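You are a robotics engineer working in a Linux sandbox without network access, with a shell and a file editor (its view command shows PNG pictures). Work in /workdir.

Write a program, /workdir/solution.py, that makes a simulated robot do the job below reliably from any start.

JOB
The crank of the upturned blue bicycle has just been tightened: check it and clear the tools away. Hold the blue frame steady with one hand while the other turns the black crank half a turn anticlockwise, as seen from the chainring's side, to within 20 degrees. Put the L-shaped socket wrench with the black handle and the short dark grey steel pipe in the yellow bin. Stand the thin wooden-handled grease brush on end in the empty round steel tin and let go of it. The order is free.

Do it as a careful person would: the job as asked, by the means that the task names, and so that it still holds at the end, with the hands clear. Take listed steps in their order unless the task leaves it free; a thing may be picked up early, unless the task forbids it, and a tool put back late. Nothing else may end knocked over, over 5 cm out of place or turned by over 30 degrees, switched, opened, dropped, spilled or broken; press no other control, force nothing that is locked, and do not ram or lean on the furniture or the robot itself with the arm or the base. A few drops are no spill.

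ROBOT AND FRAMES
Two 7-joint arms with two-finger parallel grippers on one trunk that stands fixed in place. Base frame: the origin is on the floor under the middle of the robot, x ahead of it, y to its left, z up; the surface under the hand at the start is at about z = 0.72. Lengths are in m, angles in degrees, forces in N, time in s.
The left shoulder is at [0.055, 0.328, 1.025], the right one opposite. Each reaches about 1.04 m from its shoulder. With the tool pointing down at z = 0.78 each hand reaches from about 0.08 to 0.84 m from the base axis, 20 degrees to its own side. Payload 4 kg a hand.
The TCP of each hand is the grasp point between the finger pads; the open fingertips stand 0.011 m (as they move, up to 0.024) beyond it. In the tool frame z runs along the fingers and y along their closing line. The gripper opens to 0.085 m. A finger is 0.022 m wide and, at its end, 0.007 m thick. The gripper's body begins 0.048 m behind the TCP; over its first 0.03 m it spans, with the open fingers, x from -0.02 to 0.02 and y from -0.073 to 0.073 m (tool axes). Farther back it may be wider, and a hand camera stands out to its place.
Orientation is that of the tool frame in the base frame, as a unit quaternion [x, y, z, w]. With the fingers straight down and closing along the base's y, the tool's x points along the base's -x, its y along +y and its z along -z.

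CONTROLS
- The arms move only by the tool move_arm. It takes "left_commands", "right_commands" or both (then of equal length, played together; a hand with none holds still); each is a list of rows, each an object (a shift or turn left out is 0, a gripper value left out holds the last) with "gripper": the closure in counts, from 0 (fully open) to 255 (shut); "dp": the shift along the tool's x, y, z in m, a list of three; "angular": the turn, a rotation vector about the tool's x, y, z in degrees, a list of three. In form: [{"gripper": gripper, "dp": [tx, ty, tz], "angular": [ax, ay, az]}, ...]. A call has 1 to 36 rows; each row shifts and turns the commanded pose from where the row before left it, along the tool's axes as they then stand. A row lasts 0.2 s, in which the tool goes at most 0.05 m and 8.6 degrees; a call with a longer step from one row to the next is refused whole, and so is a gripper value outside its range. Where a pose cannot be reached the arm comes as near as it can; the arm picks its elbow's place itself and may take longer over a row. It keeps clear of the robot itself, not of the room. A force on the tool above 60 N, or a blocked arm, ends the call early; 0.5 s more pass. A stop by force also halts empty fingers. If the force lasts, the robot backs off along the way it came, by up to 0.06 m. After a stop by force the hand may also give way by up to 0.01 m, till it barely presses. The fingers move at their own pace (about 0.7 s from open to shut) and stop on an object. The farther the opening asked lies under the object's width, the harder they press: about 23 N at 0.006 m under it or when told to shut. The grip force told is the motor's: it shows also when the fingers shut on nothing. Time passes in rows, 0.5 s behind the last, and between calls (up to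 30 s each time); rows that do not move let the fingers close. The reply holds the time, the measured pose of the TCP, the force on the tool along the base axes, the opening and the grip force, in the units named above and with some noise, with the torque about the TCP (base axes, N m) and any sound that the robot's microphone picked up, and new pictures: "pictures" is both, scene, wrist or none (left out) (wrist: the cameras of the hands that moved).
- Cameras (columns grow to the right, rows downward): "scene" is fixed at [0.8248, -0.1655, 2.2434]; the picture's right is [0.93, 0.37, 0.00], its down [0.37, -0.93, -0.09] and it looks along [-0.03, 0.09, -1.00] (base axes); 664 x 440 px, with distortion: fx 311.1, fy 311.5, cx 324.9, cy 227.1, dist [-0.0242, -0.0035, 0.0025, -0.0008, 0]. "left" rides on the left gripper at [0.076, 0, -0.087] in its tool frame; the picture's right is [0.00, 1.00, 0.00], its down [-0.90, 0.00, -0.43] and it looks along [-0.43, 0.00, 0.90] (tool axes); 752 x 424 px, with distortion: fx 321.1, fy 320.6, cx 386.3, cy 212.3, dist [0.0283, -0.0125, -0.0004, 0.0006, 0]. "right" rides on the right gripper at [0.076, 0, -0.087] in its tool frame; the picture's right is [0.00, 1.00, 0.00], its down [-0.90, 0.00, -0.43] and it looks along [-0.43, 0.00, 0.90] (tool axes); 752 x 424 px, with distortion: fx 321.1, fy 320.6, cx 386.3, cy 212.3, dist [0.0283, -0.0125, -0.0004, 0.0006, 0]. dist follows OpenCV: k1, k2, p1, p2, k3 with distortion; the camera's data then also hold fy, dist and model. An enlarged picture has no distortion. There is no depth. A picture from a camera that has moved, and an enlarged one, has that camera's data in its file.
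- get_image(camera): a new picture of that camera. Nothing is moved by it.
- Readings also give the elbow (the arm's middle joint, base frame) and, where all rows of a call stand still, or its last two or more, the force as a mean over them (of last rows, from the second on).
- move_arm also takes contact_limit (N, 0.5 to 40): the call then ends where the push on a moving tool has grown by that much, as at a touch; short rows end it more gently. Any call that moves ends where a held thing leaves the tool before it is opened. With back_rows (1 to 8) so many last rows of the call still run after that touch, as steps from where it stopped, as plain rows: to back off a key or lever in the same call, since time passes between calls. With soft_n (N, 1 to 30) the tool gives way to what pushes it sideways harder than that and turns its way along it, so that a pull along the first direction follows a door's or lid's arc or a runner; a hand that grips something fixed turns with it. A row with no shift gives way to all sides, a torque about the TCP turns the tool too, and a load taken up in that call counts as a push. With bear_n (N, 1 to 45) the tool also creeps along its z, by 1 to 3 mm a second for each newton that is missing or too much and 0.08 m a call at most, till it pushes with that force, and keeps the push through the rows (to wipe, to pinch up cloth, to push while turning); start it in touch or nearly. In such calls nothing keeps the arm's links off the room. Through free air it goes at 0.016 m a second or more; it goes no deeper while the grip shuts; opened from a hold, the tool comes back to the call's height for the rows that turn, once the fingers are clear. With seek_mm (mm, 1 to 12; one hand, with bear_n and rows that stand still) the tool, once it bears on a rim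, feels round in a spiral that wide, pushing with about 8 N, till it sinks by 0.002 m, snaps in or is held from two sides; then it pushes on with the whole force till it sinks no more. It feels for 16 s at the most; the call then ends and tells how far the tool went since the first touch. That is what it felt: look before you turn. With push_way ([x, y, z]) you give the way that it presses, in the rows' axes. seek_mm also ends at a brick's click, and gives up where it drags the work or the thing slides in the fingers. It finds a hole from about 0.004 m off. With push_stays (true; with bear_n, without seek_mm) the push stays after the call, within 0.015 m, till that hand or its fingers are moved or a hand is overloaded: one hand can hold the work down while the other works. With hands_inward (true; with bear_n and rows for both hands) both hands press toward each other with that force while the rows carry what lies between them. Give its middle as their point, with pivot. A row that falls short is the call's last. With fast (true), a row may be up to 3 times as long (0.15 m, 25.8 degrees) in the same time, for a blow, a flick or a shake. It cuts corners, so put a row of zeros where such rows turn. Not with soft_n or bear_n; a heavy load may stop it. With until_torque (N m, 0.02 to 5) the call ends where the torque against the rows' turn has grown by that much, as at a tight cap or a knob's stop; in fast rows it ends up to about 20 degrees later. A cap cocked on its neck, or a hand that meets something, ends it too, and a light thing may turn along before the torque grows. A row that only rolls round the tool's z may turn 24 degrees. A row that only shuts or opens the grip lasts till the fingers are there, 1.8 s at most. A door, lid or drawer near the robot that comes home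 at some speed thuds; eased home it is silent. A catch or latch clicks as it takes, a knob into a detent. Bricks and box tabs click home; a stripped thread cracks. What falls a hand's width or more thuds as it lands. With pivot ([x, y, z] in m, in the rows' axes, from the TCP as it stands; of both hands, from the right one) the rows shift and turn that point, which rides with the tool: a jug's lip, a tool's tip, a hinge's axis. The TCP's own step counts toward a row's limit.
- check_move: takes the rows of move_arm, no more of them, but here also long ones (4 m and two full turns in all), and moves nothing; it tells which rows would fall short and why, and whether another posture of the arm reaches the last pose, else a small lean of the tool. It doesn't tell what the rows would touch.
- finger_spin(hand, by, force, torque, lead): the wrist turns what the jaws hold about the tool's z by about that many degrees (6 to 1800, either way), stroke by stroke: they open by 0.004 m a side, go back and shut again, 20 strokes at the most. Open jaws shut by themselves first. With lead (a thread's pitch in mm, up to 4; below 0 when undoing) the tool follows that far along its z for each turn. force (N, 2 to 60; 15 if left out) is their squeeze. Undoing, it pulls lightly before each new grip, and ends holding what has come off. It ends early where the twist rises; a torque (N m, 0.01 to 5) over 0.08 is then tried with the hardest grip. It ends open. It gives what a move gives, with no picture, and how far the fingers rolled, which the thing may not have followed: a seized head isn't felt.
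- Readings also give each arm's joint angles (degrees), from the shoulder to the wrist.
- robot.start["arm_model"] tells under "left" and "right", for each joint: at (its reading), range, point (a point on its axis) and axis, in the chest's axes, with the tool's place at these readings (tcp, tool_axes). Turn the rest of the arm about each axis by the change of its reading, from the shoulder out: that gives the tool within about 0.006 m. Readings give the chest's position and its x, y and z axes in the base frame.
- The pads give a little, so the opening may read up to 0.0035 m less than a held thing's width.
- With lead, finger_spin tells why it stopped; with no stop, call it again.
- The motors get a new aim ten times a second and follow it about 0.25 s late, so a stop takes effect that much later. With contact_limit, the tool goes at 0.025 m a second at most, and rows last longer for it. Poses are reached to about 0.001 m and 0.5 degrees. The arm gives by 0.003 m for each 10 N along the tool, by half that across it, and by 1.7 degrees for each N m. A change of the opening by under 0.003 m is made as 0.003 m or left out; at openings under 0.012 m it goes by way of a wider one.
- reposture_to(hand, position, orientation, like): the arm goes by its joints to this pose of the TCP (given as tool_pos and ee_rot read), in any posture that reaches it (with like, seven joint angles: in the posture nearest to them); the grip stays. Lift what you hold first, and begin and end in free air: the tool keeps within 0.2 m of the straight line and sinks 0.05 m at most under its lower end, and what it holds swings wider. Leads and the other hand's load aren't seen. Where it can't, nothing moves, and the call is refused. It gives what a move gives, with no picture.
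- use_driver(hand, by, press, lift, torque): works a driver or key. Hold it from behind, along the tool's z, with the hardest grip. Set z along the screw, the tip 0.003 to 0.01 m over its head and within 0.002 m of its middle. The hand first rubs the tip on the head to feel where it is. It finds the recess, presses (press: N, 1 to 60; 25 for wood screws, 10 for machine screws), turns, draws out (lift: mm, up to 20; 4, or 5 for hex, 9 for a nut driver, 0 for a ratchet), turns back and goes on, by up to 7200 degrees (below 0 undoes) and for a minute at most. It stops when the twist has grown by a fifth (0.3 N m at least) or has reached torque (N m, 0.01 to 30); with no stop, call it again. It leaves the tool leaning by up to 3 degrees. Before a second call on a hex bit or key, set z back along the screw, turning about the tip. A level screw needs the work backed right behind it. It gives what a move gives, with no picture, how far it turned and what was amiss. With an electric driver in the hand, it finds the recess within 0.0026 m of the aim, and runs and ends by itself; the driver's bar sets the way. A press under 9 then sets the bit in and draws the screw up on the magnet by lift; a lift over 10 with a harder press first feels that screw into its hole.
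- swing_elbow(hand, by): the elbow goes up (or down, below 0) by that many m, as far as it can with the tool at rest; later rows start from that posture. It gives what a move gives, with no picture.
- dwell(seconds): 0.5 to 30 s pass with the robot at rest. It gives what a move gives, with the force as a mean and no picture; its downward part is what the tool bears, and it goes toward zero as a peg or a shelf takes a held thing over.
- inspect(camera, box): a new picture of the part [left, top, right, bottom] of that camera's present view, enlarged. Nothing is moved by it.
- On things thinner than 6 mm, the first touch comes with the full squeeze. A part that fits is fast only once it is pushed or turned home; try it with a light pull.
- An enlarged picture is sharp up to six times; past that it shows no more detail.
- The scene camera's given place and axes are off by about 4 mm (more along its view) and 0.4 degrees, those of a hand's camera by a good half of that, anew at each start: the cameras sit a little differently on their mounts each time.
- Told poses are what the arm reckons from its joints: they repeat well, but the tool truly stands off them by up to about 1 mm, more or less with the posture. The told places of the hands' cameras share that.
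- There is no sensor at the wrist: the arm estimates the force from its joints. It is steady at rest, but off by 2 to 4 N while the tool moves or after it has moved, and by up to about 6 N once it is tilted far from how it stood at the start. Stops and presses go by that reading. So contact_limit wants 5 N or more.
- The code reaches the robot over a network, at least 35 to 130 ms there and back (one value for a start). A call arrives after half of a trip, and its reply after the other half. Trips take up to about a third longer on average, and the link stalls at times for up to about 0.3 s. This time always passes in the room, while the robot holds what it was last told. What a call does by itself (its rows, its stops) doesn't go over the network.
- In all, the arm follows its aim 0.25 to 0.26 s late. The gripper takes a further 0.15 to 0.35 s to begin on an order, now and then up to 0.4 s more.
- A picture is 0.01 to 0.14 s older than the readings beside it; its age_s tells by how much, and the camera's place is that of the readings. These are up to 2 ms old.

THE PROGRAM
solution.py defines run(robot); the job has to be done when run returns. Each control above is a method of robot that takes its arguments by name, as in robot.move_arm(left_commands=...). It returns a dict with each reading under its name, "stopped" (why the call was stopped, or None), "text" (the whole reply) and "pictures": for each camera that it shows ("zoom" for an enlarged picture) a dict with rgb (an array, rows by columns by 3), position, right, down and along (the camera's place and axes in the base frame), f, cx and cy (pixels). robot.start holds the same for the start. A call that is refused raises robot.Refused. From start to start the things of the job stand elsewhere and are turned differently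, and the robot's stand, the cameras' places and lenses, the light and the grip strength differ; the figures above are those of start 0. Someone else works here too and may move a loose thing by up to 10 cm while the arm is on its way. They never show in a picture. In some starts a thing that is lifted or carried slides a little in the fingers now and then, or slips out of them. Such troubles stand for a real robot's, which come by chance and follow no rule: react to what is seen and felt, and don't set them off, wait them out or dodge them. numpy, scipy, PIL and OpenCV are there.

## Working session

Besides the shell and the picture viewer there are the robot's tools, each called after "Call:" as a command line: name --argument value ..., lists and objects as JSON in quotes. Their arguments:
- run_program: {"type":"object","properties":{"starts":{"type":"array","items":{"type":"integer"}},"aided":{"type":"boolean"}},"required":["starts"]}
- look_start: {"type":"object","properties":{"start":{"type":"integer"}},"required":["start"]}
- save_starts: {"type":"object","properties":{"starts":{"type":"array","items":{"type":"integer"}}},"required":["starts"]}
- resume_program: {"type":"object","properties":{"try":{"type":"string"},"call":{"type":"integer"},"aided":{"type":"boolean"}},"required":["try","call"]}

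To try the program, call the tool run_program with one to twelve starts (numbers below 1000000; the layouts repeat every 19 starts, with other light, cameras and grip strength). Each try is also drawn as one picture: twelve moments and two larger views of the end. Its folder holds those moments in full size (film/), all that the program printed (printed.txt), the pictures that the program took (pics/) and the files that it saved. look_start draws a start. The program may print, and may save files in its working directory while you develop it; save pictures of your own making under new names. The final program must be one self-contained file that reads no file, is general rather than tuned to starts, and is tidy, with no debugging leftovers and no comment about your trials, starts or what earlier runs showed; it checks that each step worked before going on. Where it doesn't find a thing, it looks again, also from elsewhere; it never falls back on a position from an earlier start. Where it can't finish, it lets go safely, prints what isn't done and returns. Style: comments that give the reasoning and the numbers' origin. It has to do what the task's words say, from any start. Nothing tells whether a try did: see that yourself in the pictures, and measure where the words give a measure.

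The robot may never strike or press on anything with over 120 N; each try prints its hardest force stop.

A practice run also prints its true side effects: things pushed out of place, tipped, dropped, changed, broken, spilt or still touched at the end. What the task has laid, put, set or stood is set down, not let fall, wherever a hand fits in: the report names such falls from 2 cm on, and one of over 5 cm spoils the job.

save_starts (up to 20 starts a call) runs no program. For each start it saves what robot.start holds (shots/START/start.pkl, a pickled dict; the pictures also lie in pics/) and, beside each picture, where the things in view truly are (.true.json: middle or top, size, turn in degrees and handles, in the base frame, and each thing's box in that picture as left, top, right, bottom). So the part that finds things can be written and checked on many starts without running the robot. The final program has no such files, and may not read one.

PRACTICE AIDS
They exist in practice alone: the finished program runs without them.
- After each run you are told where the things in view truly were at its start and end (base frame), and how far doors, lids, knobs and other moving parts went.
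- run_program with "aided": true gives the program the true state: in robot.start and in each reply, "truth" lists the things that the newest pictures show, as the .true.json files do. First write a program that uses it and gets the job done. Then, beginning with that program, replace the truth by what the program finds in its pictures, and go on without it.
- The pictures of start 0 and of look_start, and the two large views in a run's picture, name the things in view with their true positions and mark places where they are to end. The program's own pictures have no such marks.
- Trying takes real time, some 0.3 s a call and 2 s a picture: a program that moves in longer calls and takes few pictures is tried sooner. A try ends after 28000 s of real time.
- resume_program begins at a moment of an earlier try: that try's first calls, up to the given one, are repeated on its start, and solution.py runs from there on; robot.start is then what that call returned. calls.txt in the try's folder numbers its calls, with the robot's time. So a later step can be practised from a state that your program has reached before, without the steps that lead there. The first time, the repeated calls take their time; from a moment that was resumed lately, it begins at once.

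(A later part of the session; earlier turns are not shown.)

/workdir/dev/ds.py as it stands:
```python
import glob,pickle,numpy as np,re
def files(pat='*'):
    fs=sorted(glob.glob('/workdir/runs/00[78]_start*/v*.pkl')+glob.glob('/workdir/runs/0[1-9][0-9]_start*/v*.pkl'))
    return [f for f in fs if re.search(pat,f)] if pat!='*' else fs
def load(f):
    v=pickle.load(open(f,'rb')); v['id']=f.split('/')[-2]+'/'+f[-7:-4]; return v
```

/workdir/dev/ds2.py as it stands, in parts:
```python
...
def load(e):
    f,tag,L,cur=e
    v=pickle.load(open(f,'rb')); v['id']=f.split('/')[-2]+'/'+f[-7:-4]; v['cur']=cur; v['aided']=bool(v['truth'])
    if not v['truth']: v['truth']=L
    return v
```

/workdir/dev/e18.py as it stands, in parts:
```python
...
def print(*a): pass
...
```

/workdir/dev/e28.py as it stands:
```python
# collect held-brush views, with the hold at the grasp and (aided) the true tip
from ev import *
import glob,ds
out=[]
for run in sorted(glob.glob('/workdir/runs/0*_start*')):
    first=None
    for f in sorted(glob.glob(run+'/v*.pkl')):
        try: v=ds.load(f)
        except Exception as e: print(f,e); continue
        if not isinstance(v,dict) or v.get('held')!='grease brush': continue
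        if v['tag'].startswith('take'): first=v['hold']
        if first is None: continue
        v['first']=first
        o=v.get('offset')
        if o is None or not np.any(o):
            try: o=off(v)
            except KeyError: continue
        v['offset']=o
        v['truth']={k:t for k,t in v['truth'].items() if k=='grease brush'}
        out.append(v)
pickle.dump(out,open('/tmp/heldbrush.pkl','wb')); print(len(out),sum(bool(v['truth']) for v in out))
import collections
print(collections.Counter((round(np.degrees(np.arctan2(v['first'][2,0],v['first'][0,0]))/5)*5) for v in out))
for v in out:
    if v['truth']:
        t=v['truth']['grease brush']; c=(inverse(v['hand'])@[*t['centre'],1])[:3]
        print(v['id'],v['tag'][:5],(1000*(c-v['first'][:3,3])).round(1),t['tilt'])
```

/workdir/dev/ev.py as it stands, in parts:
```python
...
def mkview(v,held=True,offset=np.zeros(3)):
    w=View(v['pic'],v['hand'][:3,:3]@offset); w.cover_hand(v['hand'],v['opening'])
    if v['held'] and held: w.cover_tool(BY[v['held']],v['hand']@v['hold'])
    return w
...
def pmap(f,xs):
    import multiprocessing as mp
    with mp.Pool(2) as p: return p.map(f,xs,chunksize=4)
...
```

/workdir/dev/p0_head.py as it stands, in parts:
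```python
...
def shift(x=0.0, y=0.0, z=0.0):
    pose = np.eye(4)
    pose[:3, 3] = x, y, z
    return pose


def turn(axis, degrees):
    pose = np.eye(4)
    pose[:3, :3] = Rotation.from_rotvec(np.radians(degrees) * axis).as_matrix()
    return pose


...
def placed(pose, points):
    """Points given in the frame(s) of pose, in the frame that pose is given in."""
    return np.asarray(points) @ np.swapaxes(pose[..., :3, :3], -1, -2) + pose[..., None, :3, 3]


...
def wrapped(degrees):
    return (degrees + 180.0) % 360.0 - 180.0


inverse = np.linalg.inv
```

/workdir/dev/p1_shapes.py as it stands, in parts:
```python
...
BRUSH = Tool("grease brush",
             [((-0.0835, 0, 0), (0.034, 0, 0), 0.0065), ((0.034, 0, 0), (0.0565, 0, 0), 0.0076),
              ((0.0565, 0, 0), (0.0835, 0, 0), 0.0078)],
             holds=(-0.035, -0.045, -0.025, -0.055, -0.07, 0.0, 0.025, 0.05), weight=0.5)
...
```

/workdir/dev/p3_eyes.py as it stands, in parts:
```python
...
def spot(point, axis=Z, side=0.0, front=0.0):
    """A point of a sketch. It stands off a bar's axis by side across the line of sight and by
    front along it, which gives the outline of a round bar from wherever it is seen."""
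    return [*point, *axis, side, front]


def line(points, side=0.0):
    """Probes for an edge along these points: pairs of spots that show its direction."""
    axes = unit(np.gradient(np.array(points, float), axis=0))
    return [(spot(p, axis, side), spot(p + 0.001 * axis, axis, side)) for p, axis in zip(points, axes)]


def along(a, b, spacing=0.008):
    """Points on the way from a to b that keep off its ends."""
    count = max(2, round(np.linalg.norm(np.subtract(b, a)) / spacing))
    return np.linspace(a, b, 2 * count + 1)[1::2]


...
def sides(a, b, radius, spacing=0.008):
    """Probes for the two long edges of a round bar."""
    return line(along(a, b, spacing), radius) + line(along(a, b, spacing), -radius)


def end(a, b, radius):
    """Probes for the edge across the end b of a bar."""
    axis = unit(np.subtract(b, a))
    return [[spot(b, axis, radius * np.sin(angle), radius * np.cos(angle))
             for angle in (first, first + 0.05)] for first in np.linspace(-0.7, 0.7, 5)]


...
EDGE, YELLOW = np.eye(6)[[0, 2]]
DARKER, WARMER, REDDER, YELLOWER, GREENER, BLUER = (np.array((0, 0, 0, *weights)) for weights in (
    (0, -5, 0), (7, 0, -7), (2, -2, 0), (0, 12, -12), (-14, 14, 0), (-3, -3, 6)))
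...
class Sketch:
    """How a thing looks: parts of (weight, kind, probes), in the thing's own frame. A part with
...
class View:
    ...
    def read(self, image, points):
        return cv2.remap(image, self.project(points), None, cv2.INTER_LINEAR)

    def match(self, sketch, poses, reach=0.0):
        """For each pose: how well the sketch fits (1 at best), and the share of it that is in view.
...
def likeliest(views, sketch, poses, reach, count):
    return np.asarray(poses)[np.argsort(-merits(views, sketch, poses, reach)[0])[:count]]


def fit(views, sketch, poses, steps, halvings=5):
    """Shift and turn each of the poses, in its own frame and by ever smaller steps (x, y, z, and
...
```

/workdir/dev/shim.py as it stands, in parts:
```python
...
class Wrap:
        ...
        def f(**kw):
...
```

```bash
cd /workdir/dev; python3 e28.py | grep -a "^025\|Counter\|^[0-9]* [0-9]*$" | awk '{printf "%s; ", $0} END{print ""}' | cut -c1-6000
cat > e29.py <<'E'
from ev import *
V=pickle.load(open('/tmp/heldbrush.pkl','rb'))
exec(open('/tmp/patch.py').read())
def tip(H): return placed(H,[(0.0835,0,0)])[0]
def ang(H): return np.degrees(np.arctan2(H[2,0],H[0,0]))
def one(k):
    v=V[k]; w=mkview(v,False,v['offset']); T=v['first']
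    t=v['truth'].get('grease brush'); terr=None
    if t: terr=np.linalg.norm((inverse(v['hand'])@[*t['centre'],1])[[0,2]]-T[[0,2],3])
    rng=np.random.default_rng(k); out=[]
    for mode in (0,1):
        prior=T
        if mode:
            p=pivot(T); a=rng.uniform(4,35); s=rng.uniform(-0.012,0.012)
            prior=shift(*p)@turn(Y,a)@shift(*-p)@T@shift(s)
        t0=time.time(); H=find_hold(BRUSH,w,v['hand'],prior)
        out.append((None,None,*find_hold.dbg,time.time()-t0) if H is None else (1000*np.linalg.norm(tip(H)-tip(T)),wrapped(ang(H)-ang(T)),*find_hold.dbg,time.time()-t0))
    return v['id'],v['tag'][:5],ang(T),terr,out
if __name__=='__main__':
    R=pmap(one,range(0,len(V),int(sys.argv[1]) if len(sys.argv)>1 else 1)); pickle.dump(R,open('/tmp/e29.pkl','wb'))
    for mode in (0,1):
        e=np.array([r[4][mode][0] if r[4][mode][0] is not None else 999 for r in R])
        print('mode',mode,'n',len(e),'zero',(e<0.01).sum(),'tip err pct',np.percentile(e,[50,80,90,95,98]).round(1),'>8',((e>8)&(e<999)).sum(),'None',(e==999).sum(),'merit',np.percentile([r[4][mode][2] for r in R],[1,5,50]).round(2),'t %.2f'%np.mean([r[4][mode][-1] for r in R]))
        for r in sorted(R,key=lambda r:-(r[4][mode][0] if r[4][mode][0] is not None else 999))[:22]:
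            print('   ',r[0],r[1],'ang %.0f'%r[2],'truth off',r[3] and round(1000*r[3]),[x if x is None else round(float(x),2) for x in r[4][mode][:-1]])
E
cat > /tmp/patch.py <<'E'
def sketch_held_brush():
    (butt, neck, radius), ferrule, bristles = BRUSH.bars
    borders = [probe for x in (0.033, 0.0545)
               for probe in line(along((x, -0.005, 0.005), (x, 0.005, 0.005), 0.002))]
    band = [(spot((outer, 0, 0.005)), spot((inner, 0, 0.005)))
            for outer, inner in ((0.028, 0.038), (0.06, 0.05))]
    return Sketch((2, EDGE, borders), (1, EDGE, end(neck, butt, radius)), (1, EDGE, end(*bristles)), (1.5, WARMER, band),
                  (1.5, EDGE, sides((-0.02,0,0), neck, radius)), (1.0, EDGE, sides(*ferrule)))
SK=sketch_held_brush()
def pivot(hold):
    # the point of the tool's axis nearest to the pads' ends
    d=hold[:3,0]; return hold[:3,3]+d*((np.array([0,0,0.018])-hold[:3,3])@d)
def find_hold(tool,view,hand,hold):
    p=pivot(hold)
    turns=np.array([shift(*p)@turn(Y,a)@shift(*-p)@hold for a in range(-90,91,3)])
    holds=(turns[:,None]@np.array([shift(s) for s in np.arange(-0.05,0.051,0.002)])).reshape(-1,4,4)
    top=likeliest([view],SK,hand@holds,0.002,12)
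    pose,m,sh=fit([view],SK,top,(0.001,0.001,0,0,1.5,1),3)
    _,m0,sh0=fit([view],SK,[hand@hold],(0.001,0.001,0,0,0,1),3)
    find_hold.dbg=(m,m0,sh)
    if m<m0+0.08: return hold
    return inverse(hand)@pose
E
python3 e29.py 2
```

```text
504 243; Counter({30: 306, 20: 105, 40: 24, 10: 18, 50: 17, 60: 17, 170: 8, 0: 6, -175: 2, -150: 1}); 025_start1003/022 take< [-1.7  0.2 -1.2] 8; 025_start1003/026 take< [-0.9 -0.4 -0.4] 18; 025_start1003/027 look_ [-0.6 -0.2 -0.2] 32; 025_start1003/028 look_ [-2.5 -0.5  1.5] 51; 025_start1003/029 run<< [-1.8  0.1  1.2] 81; 025_start1003/033 take< [2.6 0.7 4. ] 15; 025_start1003/034 look_ [ 3.1 -0.1  3.6] 39; 025_start1003/035 look_ [ 2.3 -0.2  5. ] 59; 025_start1003/036 run<< [2.8 0.1 5.8] 79; 025_start1003/040 take< [-0.4  0.7 -0.4] 15; 025_start1003/041 look_ [-0.8  1.   0.1] 46; 025_start1003/042 look_ [-0.9  0.3  0.7] 66; 025_start1003/043 run<< [-1.2 -0.2  0.5] 79; 025_start1003/047 take< [ 0.6 -0.1 -0.1] 171; 025_start1003/048 look_ [ 0.3  0.6 -0.7] 175; 025_start1003/049 look_ [-0.  -0.3 -1.1] 165; 025_start1003/050 run<< [-0.1 -0.4 -1. ] 103; 025_start1004/010 take< [-2.3 -0.8 -1.8] 12; 025_start1004/011 look_ [-1.9  1.4 -1.3] 29; 025_start1004/012 look_ [-2.3  1.5 -1.2] 29; 025_start1004/013 run<< [-1.1 -1.1 -1.2] 78; 025_start1004/017 take< [-0.8 -0.7 -1.7] 15; 025_start1004/018 look_ [-1.   0.7 -1.1] 39; 025_start1004/019 look_ [-1.7  0.  -0.7] 39; 025_start1004/020 run<< [ 0.4 -1.3 -0.6] 78; 025_start1004/024 take< [-0.8 -1.2 -2.3] 15; 025_start1004/025 look_ [-0.8  0.5 -1.2] 47; 025_start1004/026 look_ [-1.   0.3 -1.4] 47; 025_start1004/027 run<< [-0.6 -1.4 -1.1] 78; 025_start1004/031 take< [-2.5 -0.7 -0. ] 15; 025_start1004/032 look_ [-2.4  0.6 -0.9] 16; 025_start1004/033 look_ [-2.6  1.1  0.1] 16; 025_start1004/034 run<<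 [-1.8 -0.9 -0.2] 78; 025_start1007/006 take< [0.4 0.8 0.1] 1; 025_start1007/007 look_ [ 0.7  0.3 -0.5] 14; 025_start1007/008 look_ [ 1.1  0.6 -0.2] 34; 025_start1007/009 run<< [0.4 0.2 0.5] 78; 025_start1007/013 take< [ 2.1 -0.8  3.1] 14; 025_start1007/014 look_ [ 2.9 -1.1  2.4] 30; 025_start1007/015 look_ [ 2.5 -0.4  2.1] 49; 025_start1007/016 run<< [2.4 0.4 2.3] 78; 025_start1007/021 take< [0.8 1.3 1.3] 15; 025_start1007/022 look_ [1.7 1.  1.4] 39; 025_start1007/023 look_ [0.8 1.1 0.8] 58; 025_start1007/024 run<< [0.8 0.9 1.3] 78; 025_start1007/029 take< [1.  1.6 2.5] 15; 025_start1007/030 look_ [1.  0.8 2.5] 47; 025_start1007/031 look_ [1.1 0.8 2.3] 65; 025_start1007/032 run<< [0.8 1.  2.4] 78; 025_start1007/037 take< [-0.7 -0.  -0.6] 12; 025_start1007/038 look_ [-1.3  0.  -0.3] 13; 025_start1007/039 look_ [-1.2  0.5 -0.5] 19; 025_start1007/040 run<< [-0.1  0.2 -0.5] 78; 025_start1009/007 take< [ 0.7  0.6 -0.6] 8; 025_start1009/008 look_ [ 0.4 -0.9 -0.5] 10; 025_start1009/009 look_ [ 0.1 -1.5 -0.3] 10; 025_start1009/010 run<< [ 0.7  0.2 -1.2] 78; 025_start1009/014 take< [ 2.9 -0.4  2.1] 16; 025_start1009/015 look_ [ 2.5 -0.8  2.2] 30; 025_start1009/016 look_ [ 2.2 -1.4  2.1] 30; 025_start1009/017 run<< [2.6 0.6 2.3] 78; 025_start1009/021 take< [-0.9 -0.4 -1.6] 15; 025_start1009/022 look_ [-0.5 -1.5 -1.5] 39; 025_start1009/023 look_ [-1.5 -1.8 -1.8] 39; 025_start1009/024 run<< [-0.9 -0.1 -1.3] 78; 025_start1009/028 take< [ 0.9  0.7 -0.2] 15; 025_start1009/029 look_ [ 0.  -0.9  0.7] 47; 025_start1009/030 look_ [ 0.2 -0.3  0.7] 47; 025_start1009/031 run<< [0.4 0.7 0.1] 78; 025_start1009/035 take< [ 0.7  0.2 -0.5] 15; 025_start1009/036 look_ [ 0.  -1.4 -0.4] 16; 025_start1009/037 look_ [-0.5 -1.4  0. ] 16; 025_start1009/038 run<< [ 0.3  0.8 -0.5] 78; 025_start34/010 take<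 [-1.1 -1.4 -1.7] 92; 025_start34/011 look_ [ 0.2 -1.4 -0.9] 92; 025_start34/012 look_ [ 0.9 -1.2 -1.3] 92; 025_start34/013 run<< [-0.3  0.7 -1. ] 91; 025_start34/017 take< [ 1.3 -0.   0.9] 91; 025_start34/021 take< [1.6 1.1 0.3] 89; 025_start67/006 take< [-1.6 -0.4 -1.3] 3; 025_start67/007 look_ [-1.6 -1.4 -0.5] 7; 025_start67/011 take< [-0.5 -0.7 -1.3] 88; 025_start67/012 look_ [-0.7 -0.8 -1.8] 89; 025_start67/013 look_ [-1.  -0.6 -2.4] 88; 025_start67/014 run<< [-1.4 -0.7 -2. ] 90; 025_start67/018 take< [1.9 0.2 0.1] 164; 
mode 0 n 252 zero 55 tip err pct [ 7.6 10.9 12.5 14.1 18. ] >8 114 None 0 merit [0.4  0.48 0.64] t 0.16
    024_start1010/030 run<< ang 0 truth off None [127.04, -77.62, 0.43, 0.18, 0.34]
    024_start1010/032 run<< ang 0 truth off None [127.01, -77.62, 0.43, 0.14, 0.34]
    015_start41/037 stand ang 22 truth off 0 [27.95, -12.75, 0.51, 0.35, 0.78]
    023_start1010/076 carry ang 30 truth off None [26.57, 13.88, 0.54, 0.15, 0.88]
    023_start1010/074 take< ang 30 truth off None [23.79, 12.0, 0.63, 0.19, 0.88]
    018_start18/026 take< ang 30 truth off None [18.0, -9.38, 0.68, 0.56, 0.88]
    023_start1010/058 take< ang 30 truth off None [17.92, -9.37, 0.67, 0.53, 0.88]
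    023_start1006/025 look_ ang 30 truth off None [16.86, -8.63, 0.68, 0.53, 0.88]
    022_start1005/030 look_ ang 22 truth off None [16.43, -7.5, 0.69, 0.5, 0.85]
    022_start1004/026 carry ang 22 truth off None [16.36, -7.12, 0.62, 0.46, 0.88]
    008_start7/029 stand ang 22 truth off 1 [16.15, -8.25, 0.55, 0.42, 0.87]
    017_start9/026 take< ang 30 truth off None [14.7, -8.25, 0.67, 0.56, 0.87]
    010_start17/025 take< ang 22 truth off 0 [14.11, -6.75, 0.78, 0.64, 0.88]
    022_start1004/029 carry ang 22 truth off None [14.03, -6.75, 0.6, 0.49, 0.87]
    015_start41/035 carry ang 22 truth off 1 [13.77, -6.75, 0.59, 0.5, 0.78]
    021_start81/040 take< ang 30 truth off None [13.76, -8.63, 0.61, 0.48, 0.88]
    015_start54/036 watch ang 22 truth off 1 [13.58, -7.87, 0.56, 0.44, 0.85]
    023_start1010/044 take< ang 30 truth off None [13.54, -7.5, 0.68, 0.57, 0.85]
    022_start1004/024 take< ang 22 truth off None [13.47, -6.37, 0.76, 0.63, 0.88]
    023_start1008/076 look_ ang 30 truth off None [13.26, -7.5, 0.6, 0.52, 0.85]
    008_start3/028 watch ang 22 truth off 1 [13.09, -7.5, 0.62, 0.5, 0.76]
    018_start17/031 look_ ang 22 truth off None [12.91, -6.0, 0.67, 0.51, 0.85]
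mode 1 n 252 zero 0 tip err pct [ 8.6 11.5 14.  17.  29.5] >8 145 None 0 merit [0.42 0.45 0.64] t 0.14
    025_start1004/034 run<< ang 10 truth off 2 [151.56, -70.26, 0.43, 0.34, 0.29]
    024_start1010/032 run<< ang 0 truth off None [126.83, -77.56, 0.43, 0.15, 0.34]
    024_start1010/030 run<< ang 0 truth off None [126.54, -77.41, 0.42, 0.15, 0.34]
    025_start1009/038 run<< ang 10 truth off 1 [32.88, -13.18, 0.39, 0.32, 0.39]
    017_start6/025 take< ang -150 truth off None [30.47, 14.41, 0.35, 0.15, 0.12]
    008_start4/029 stand ang 30 truth off 0 [29.59, -14.63, 0.47, 0.19, 0.88]
    023_start1010/076 carry ang 30 truth off None [27.12, 13.83, 0.54, 0.11, 0.88]
    023_start1010/074 take< ang 30 truth off None [24.08, 11.9, 0.63, 0.06, 0.88]
    015_start54/036 watch ang 22 truth off 1 [22.14, -10.93, 0.52, 0.38, 0.85]
    015_start41/037 stand ang 22 truth off 0 [21.38, -9.34, 0.47, 0.21, 0.78]
    017_start7/025 take< ang 22 truth off None [19.34, -9.15, 0.75, 0.67, 0.85]
    017_start6/035 look_ ang 170 truth off None [18.5, 5.89, 0.43, 0.27, 0.63]
    023_start1010/058 take< ang 30 truth off None [17.69, -9.14, 0.67, 0.3, 0.88]
    008_start7/029 stand ang 22 truth off 1 [16.43, -8.53, 0.56, 0.25, 0.87]
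    022_start1005/030 look_ ang 22 truth off None [16.38, -7.48, 0.69, 0.35, 0.85]
    017_start9/026 take< ang 30 truth off None [16.24, -8.86, 0.66, 0.28, 0.85]
    022_start1004/026 carry ang 22 truth off None [15.97, -7.47, 0.61, 0.29, 0.88]
    018_start18/026 take< ang 30 truth off None [15.54, -8.25, 0.68, 0.39, 0.88]
    021_start88/062 look_ ang 30 truth off None [15.43, -8.31, 0.66, 0.21, 0.88]
    025_start1009/022 look_ ang 52 truth off 2 [14.88, -4.87, 0.57, 0.31, 0.95]
    023_start1008/037 look_ ang 22 truth off None [14.76, -7.02, 0.6, 0.39, 0.85]
    019_start48/025 carry ang 22 truth off None [14.63, -7.34, 0.56, 0.17, 0.83]
```

```bash
cd /workdir/dev; cat > e30.py <<'E'
from ev import *
V=[v for v in pickle.load(open('/tmp/heldbrush.pkl','rb')) if v['truth']]
def ang(H): return np.degrees(np.arctan2(H[2,0],H[0,0]))
(butt, neck, radius), ferrule, bristles = BRUSH.bars
def bord(x,z): return line(along((x, -0.005, z), (x, 0.005, z), 0.002))
P={}
for z in (0.0,0.005,0.007):
    P['b1 z%.3f'%z]=(np.arange(0.028,0.040,0.0005),lambda x,z=z:bord(x,z))
    P['b2 z%.3f'%z]=(np.arange(0.049,0.061,0.0005),lambda x,z=z:bord(x,z))
    P['tip z%.3f'%z]=(np.arange(0.077,0.092,0.0005),lambda x,z=z:bord(x,z))
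P['butt']=(np.arange(-0.090,-0.077,0.0005),lambda x:end(neck,(x,0,0),radius))
P['tip end']=(np.arange(0.077,0.092,0.0005),lambda x:end(neck,(x,0,0),0.007))
P['r handle lo']=(np.arange(0.005,0.008,0.0002),lambda r:sides((-0.02,0,0),(0.005,0,0),r))
P['r handle hi']=(np.arange(0.005,0.008,0.0002),lambda r:sides((0.005,0,0),neck,r))
P['r ferrule']=(np.arange(0.006,0.011,0.0002),lambda r:sides(*ferrule[:2],r))
P['r bristles']=(np.arange(0.006,0.011,0.0002),lambda r:sides(*bristles[:2],r))
S={k:[Sketch((1,EDGE,f(x))) for x in xs] for k,(xs,f) in P.items()}
LAT=Sketch((1,EDGE,sides((-0.02,0,0),neck,0.0065)),(1,EDGE,sides(*ferrule[:2],0.0082)))
def one(k):
    v=V[k]; w=mkview(v,False,v['offset']); T=v['first'].copy()
    if T[0,0]<0: return None
    T[[0,2],3]=(inverse(v['hand'])@[*v['truth']['grease brush']['centre'],1])[[0,2]]
    pose,_,_=fit([w],LAT,[v['hand']@T],(0,0.001,0,0,0,0.7),3)
    out={}
    for key,sk in S.items():
        m=np.array([w.match(s,pose[None]) for s in sk])[...,0]
        if m[:,1].min()>0.9: out[key]=(P[key][0][m[:,0].argmax()],m[:,0].max())
    return ang(T),out
if __name__=='__main__':
    R=[r for r in pmap(one,range(len(V))) if r]
    for key in P:
        s=''
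        for lo,hi in ((-5,15),(15,35),(35,47),(47,70)):
            a=np.array([r[1][key] for r in R if lo<r[0]<=hi and key in r[1]])
            s+=' | n%3d %s m%.2f'%(len(a),(1000*np.percentile(a[:,0],[15,50,85])).round(1),np.median(a[:,1])) if len(a) else ' | -'
        print('%-12s'%key,s)
E
python3 e30.py; cd ..; python3 - <<'E'
import pickle,cv2,numpy as np
items=[('025_start1007',n) for n in (6,13,16,21,29,32,37,40)]+[('025_start34',n) for n in (10,13,17,21)]
ims=[]
for r,n in items:
    d=pickle.load(open(f'runs/{r}/v{n:03d}.pkl','rb'))
    im=np.ascontiguousarray(d['pic']['rgb'][:,316:466,::-1]); im=cv2.resize(im,None,fx=1.7,fy=1.7,interpolation=cv2.INTER_CUBIC); cv2.putText(im,f'{r[9:]} {n}',(5,25),0,0.6,(0,0,255),2); ims.append(im)
cv2.imwrite('v/show.png',np.vstack([np.hstack(ims[i:i+6]) for i in range(0,len(ims),6)]))
E
```

```text
b1 z0.000     | - | n166 [32.  33.5 34.5] m0.48 | n 24 [34.7 36.5 38.3] m0.47 | n 34 [37.  39.5 39.5] m0.46
b2 z0.000     | - | n166 [56.5 58.  59.5] m0.71 | n 24 [54.1 59.5 60.5] m0.22 | n 34 [50.5 59.5 60.5] m0.12
tip z0.000    | - | - | n 24 [85.2 88.8 91.5] m0.41 | n 34 [87.  89.5 91.5] m0.49
b1 z0.005     | - | n166 [30.5 31.5 33. ] m0.46 | n 24 [31.5 33.  35. ] m0.44 | n 34 [32.  34.  35.5] m0.48
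b2 z0.005     | - | n156 [54.  55.  56.5] m0.70 | n 24 [54.5 56.8 59. ] m0.40 | n 34 [55. 57. 59.] m0.46
tip z0.005    | - | - | n 24 [80.  83.5 87.5] m0.41 | n 34 [80.  82.5 85. ] m0.49
b1 z0.007     | - | n166 [30. 31. 32.] m0.46 | n 24 [30.2 31.8 33.5] m0.43 | n 34 [30.  32.  33.5] m0.48
b2 z0.007     | - | n155 [53. 54. 55.] m0.71 | n 24 [52.7 55.3 57.5] m0.40 | n 34 [52.5 54.5 56.5] m0.46
tip z0.007    | - | - | n 22 [78.7 81.5 85.4] m0.41 | n 34 [77.5 79.8 82. ] m0.48
butt          | - | n 61 [-83. -82. -81.] m0.63 | n  5 [-83.  -82.5 -82.3] m0.66 | n  1 [-84. -84. -84.] m0.80
tip end       | - | - | n 23 [78.1 81.5 85.5] m0.44 | n 34 [77.5 80.  82.5] m0.43
r handle lo   | n 17 [6.4 6.4 6.5] m0.83 | n151 [6.2 6.4 6.5] m0.80 | n 24 [6.3 6.4 6.4] m0.83 | n 34 [6.2 6.4 6.4] m0.88
r handle hi   | n 17 [6.6 6.6 6.8] m0.80 | n166 [6.4 6.6 6.8] m0.63 | n 24 [6.4 6.6 6.8] m0.84 | n 34 [6.4 6.6 6.6] m0.76
r ferrule     | - | n166 [7.4 8.  8.2] m0.84 | n 24 [8.  8.2 8.4] m0.79 | n 34 [8.2 8.2 8.4] m0.86
r bristles    | - | n 21 [8.2 8.4 8.6] m0.79 | n 24 [8.3 8.5 9.2] m0.58 | n 34 [8.4 8.5 8.8] m0.77
```

View /workdir/v/show.png

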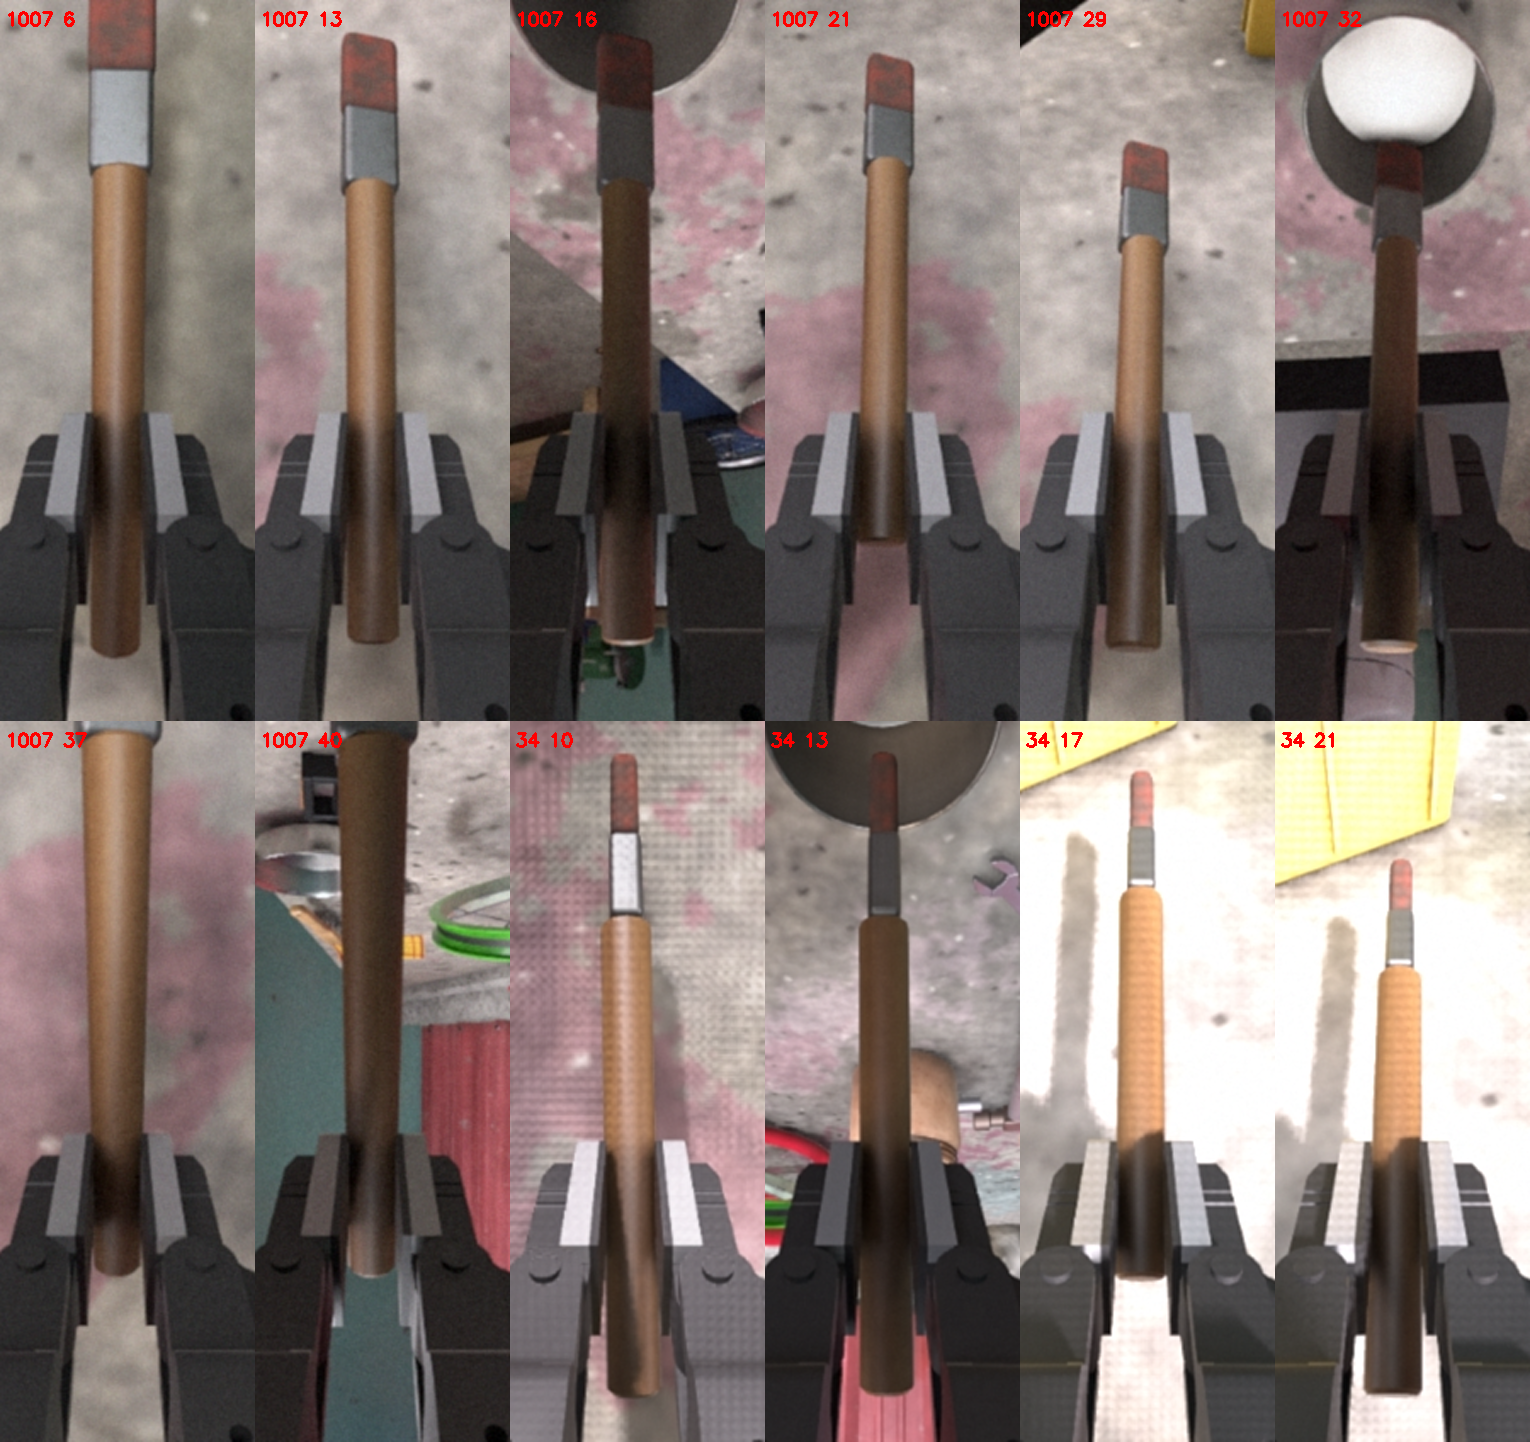

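```bash
cd /workdir/dev; cat > /tmp/patch.py <<'E'
def sketch_held_brush():
    (butt, neck, radius), ferrule, bristles = BRUSH.bars
    borders = [probe for x in (0.032, 0.0555, 0.083)
               for probe in line(along((x, -0.004, 0.005), (x, 0.004, 0.005), 0.002))]
    band = [(spot((outer, 0, 0.005)), spot((inner, 0, 0.005)))
            for outer, inner in ((0.028, 0.037), (0.06, 0.051))]
    return Sketch((3, EDGE, borders), (1, EDGE, end(neck, (-0.0825,0,0), radius)), (1.5, WARMER, band),
                  (3, EDGE, sides((-0.02,0,0), (0.03,0,0), radius,0.005)))
SK=sketch_held_brush()
def pivot(hold):
    # the point of the tool's axis nearest to the pads' ends
    d=hold[:3,0]; return hold[:3,3]+d*((np.array([0,0,0.018])-hold[:3,3])@d)
def find_hold(tool,view,hand,hold):
    p=pivot(hold)
    turns=np.array([shift(*p)@turn(Y,a)@shift(*-p)@hold for a in range(-90,91,3)])
    holds=(turns[:,None]@np.array([shift(s) for s in np.arange(-0.05,0.051,0.002)])).reshape(-1,4,4)
    top=likeliest([view],SK,hand@holds,0.002,12)
    pose,m,sh=fit([view],SK,top,(0.001,0.001,0,0,1.5,1),3)
    _,m0,sh0=fit([view],SK,[hand@hold],(0.001,0.001,0,0,0,1),3)
    find_hold.dbg=(m,m0,sh)
    if m<m0+0.08: return hold
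    return inverse(hand)@pose
E
python3 e29.py 2
```

```text
mode 0 n 252 zero 177 tip err pct [ 0.   3.2  5.6 10.1 17.9] >8 20 None 0 merit [0.38 0.54 0.68] t 0.14
    024_start1010/030 run<< ang 0 truth off None [127.61, -77.99, 0.41, 0.17, 0.33]
    024_start1010/032 run<< ang 0 truth off None [116.16, -56.99, 0.38, 0.19, 0.12]
    023_start1010/076 carry ang 30 truth off None [38.36, 18.0, 0.62, 0.11, 0.95]
    023_start1010/074 take< ang 30 truth off None [35.52, 16.12, 0.82, 0.33, 1.0]
    021_start76/049 carry ang 30 truth off None [18.59, 7.5, 0.61, 0.41, 0.86]
    020_start67/049 carry ang 30 truth off None [17.98, 8.25, 0.6, 0.38, 0.98]
    025_start34/013 run<< ang 42 truth off 1 [15.95, -7.87, 0.71, 0.56, 1.0]
    015_start81/037 stand ang 30 truth off 1 [15.3, 7.14, 0.61, 0.5, 0.95]
    015_start41/037 stand ang 22 truth off 0 [15.02, -6.38, 0.55, 0.36, 0.79]
    010_start13/029 stand ang 30 truth off 0 [13.56, -7.5, 0.66, 0.56, 0.88]
    023_start1003/137 carry ang 30 truth off None [12.74, 6.0, 0.62, 0.47, 0.86]
    015_start75/037 stand ang 30 truth off 1 [11.49, -6.37, 0.61, 0.53, 0.88]
    025_start1003/036 run<< ang 52 truth off 6 [10.18, 0.38, 0.73, 0.59, 0.97]
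    010_start13/025 take< ang 30 truth off 0 [10.11, -5.25, 0.73, 0.64, 0.88]
    023_start1003/123 carry ang 30 truth off None [9.97, 4.13, 0.61, 0.48, 0.87]
    019_start34/031 carry ang 30 truth off None [9.7, 3.75, 0.67, 0.53, 0.86]
    017_start6/035 look_ ang 170 truth off None [9.01, -3.0, 0.5, 0.34, 0.7]
    017_start2/027 take< ang 22 truth off None [8.28, -4.13, 0.76, 0.64, 0.88]
    008_start7/025 take< ang 22 truth off 1 [8.23, -4.12, 0.74, 0.65, 0.88]
    025_start1003/029 run<< ang 42 truth off 2 [8.17, 4.12, 0.71, 0.55, 0.98]
    018_start15/024 look_ ang 30 truth off None [6.82, 1.88, 0.66, 0.58, 0.86]
    015_start81/033 take< ang 30 truth off 1 [6.72, 3.0, 0.68, 0.56, 0.88]
mode 1 n 252 zero 0 tip err pct [ 3.2  5.6  9.3 13.5 32.6] >8 34 None 0 merit [0.41 0.54 0.68] t 0.12
    024_start1010/030 run<< ang 0 truth off None [127.34, -77.78, 0.41, 0.17, 0.33]
    024_start1010/032 run<< ang 0 truth off None [127.17, -77.56, 0.41, 0.19, 0.35]
    023_start1010/076 carry ang 30 truth off None [37.37, 16.82, 0.64, 0.17, 0.95]
    017_start6/025 take< ang -150 truth off None [36.4, 17.41, 0.35, 0.22, 0.12]
    023_start1010/074 take< ang 30 truth off None [35.69, 17.15, 0.8, 0.22, 1.0]
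    025_start1009/038 run<< ang 10 truth off 1 [32.88, -13.18, 0.38, 0.36, 0.25]
    015_start41/037 stand ang 22 truth off 0 [21.34, -9.34, 0.54, 0.27, 0.79]
    021_start76/049 carry ang 30 truth off None [20.96, 10.08, 0.61, 0.29, 0.86]
    020_start67/049 carry ang 30 truth off None [16.23, 7.3, 0.61, 0.33, 0.98]
    015_start75/037 stand ang 30 truth off 1 [15.61, -8.32, 0.63, 0.19, 0.88]
    025_start34/013 run<< ang 42 truth off 1 [15.28, -7.02, 0.68, 0.14, 1.0]
    019_start38/029 take< ang 30 truth off None [15.16, -7.27, 0.69, 0.34, 0.88]
    023_start1003/137 carry ang 30 truth off None [14.78, 7.43, 0.6, 0.23, 0.97]
    025_start1009/036 look_ ang 10 truth off 0 [12.36, -5.16, 0.54, 0.31, 0.54]
    023_start1003/101 carry ang 30 truth off None [11.65, -5.48, 0.63, 0.57, 0.86]
    023_start1003/123 carry ang 30 truth off None [11.41, 7.6, 0.57, 0.29, 0.93]
    021_start67/050 carry ang 30 truth off None [10.95, 5.49, 0.58, 0.25, 0.99]
    018_start14/024 take< ang 30 truth off None [10.79, -5.3, 0.73, 0.23, 0.88]
    020_start76/061 carry ang 30 truth off None [10.7, 5.18, 0.64, 0.18, 0.88]
    023_start1007/024 take< ang 30 truth off None [10.27, -5.18, 0.7, 0.38, 0.88]
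    015_start81/035 carry ang 30 truth off 2 [10.24, 5.55, 0.61, 0.25, 0.88]
    025_start1003/036 run<< ang 52 truth off 6 [10.19, 0.98, 0.73, 0.14, 0.97]
```

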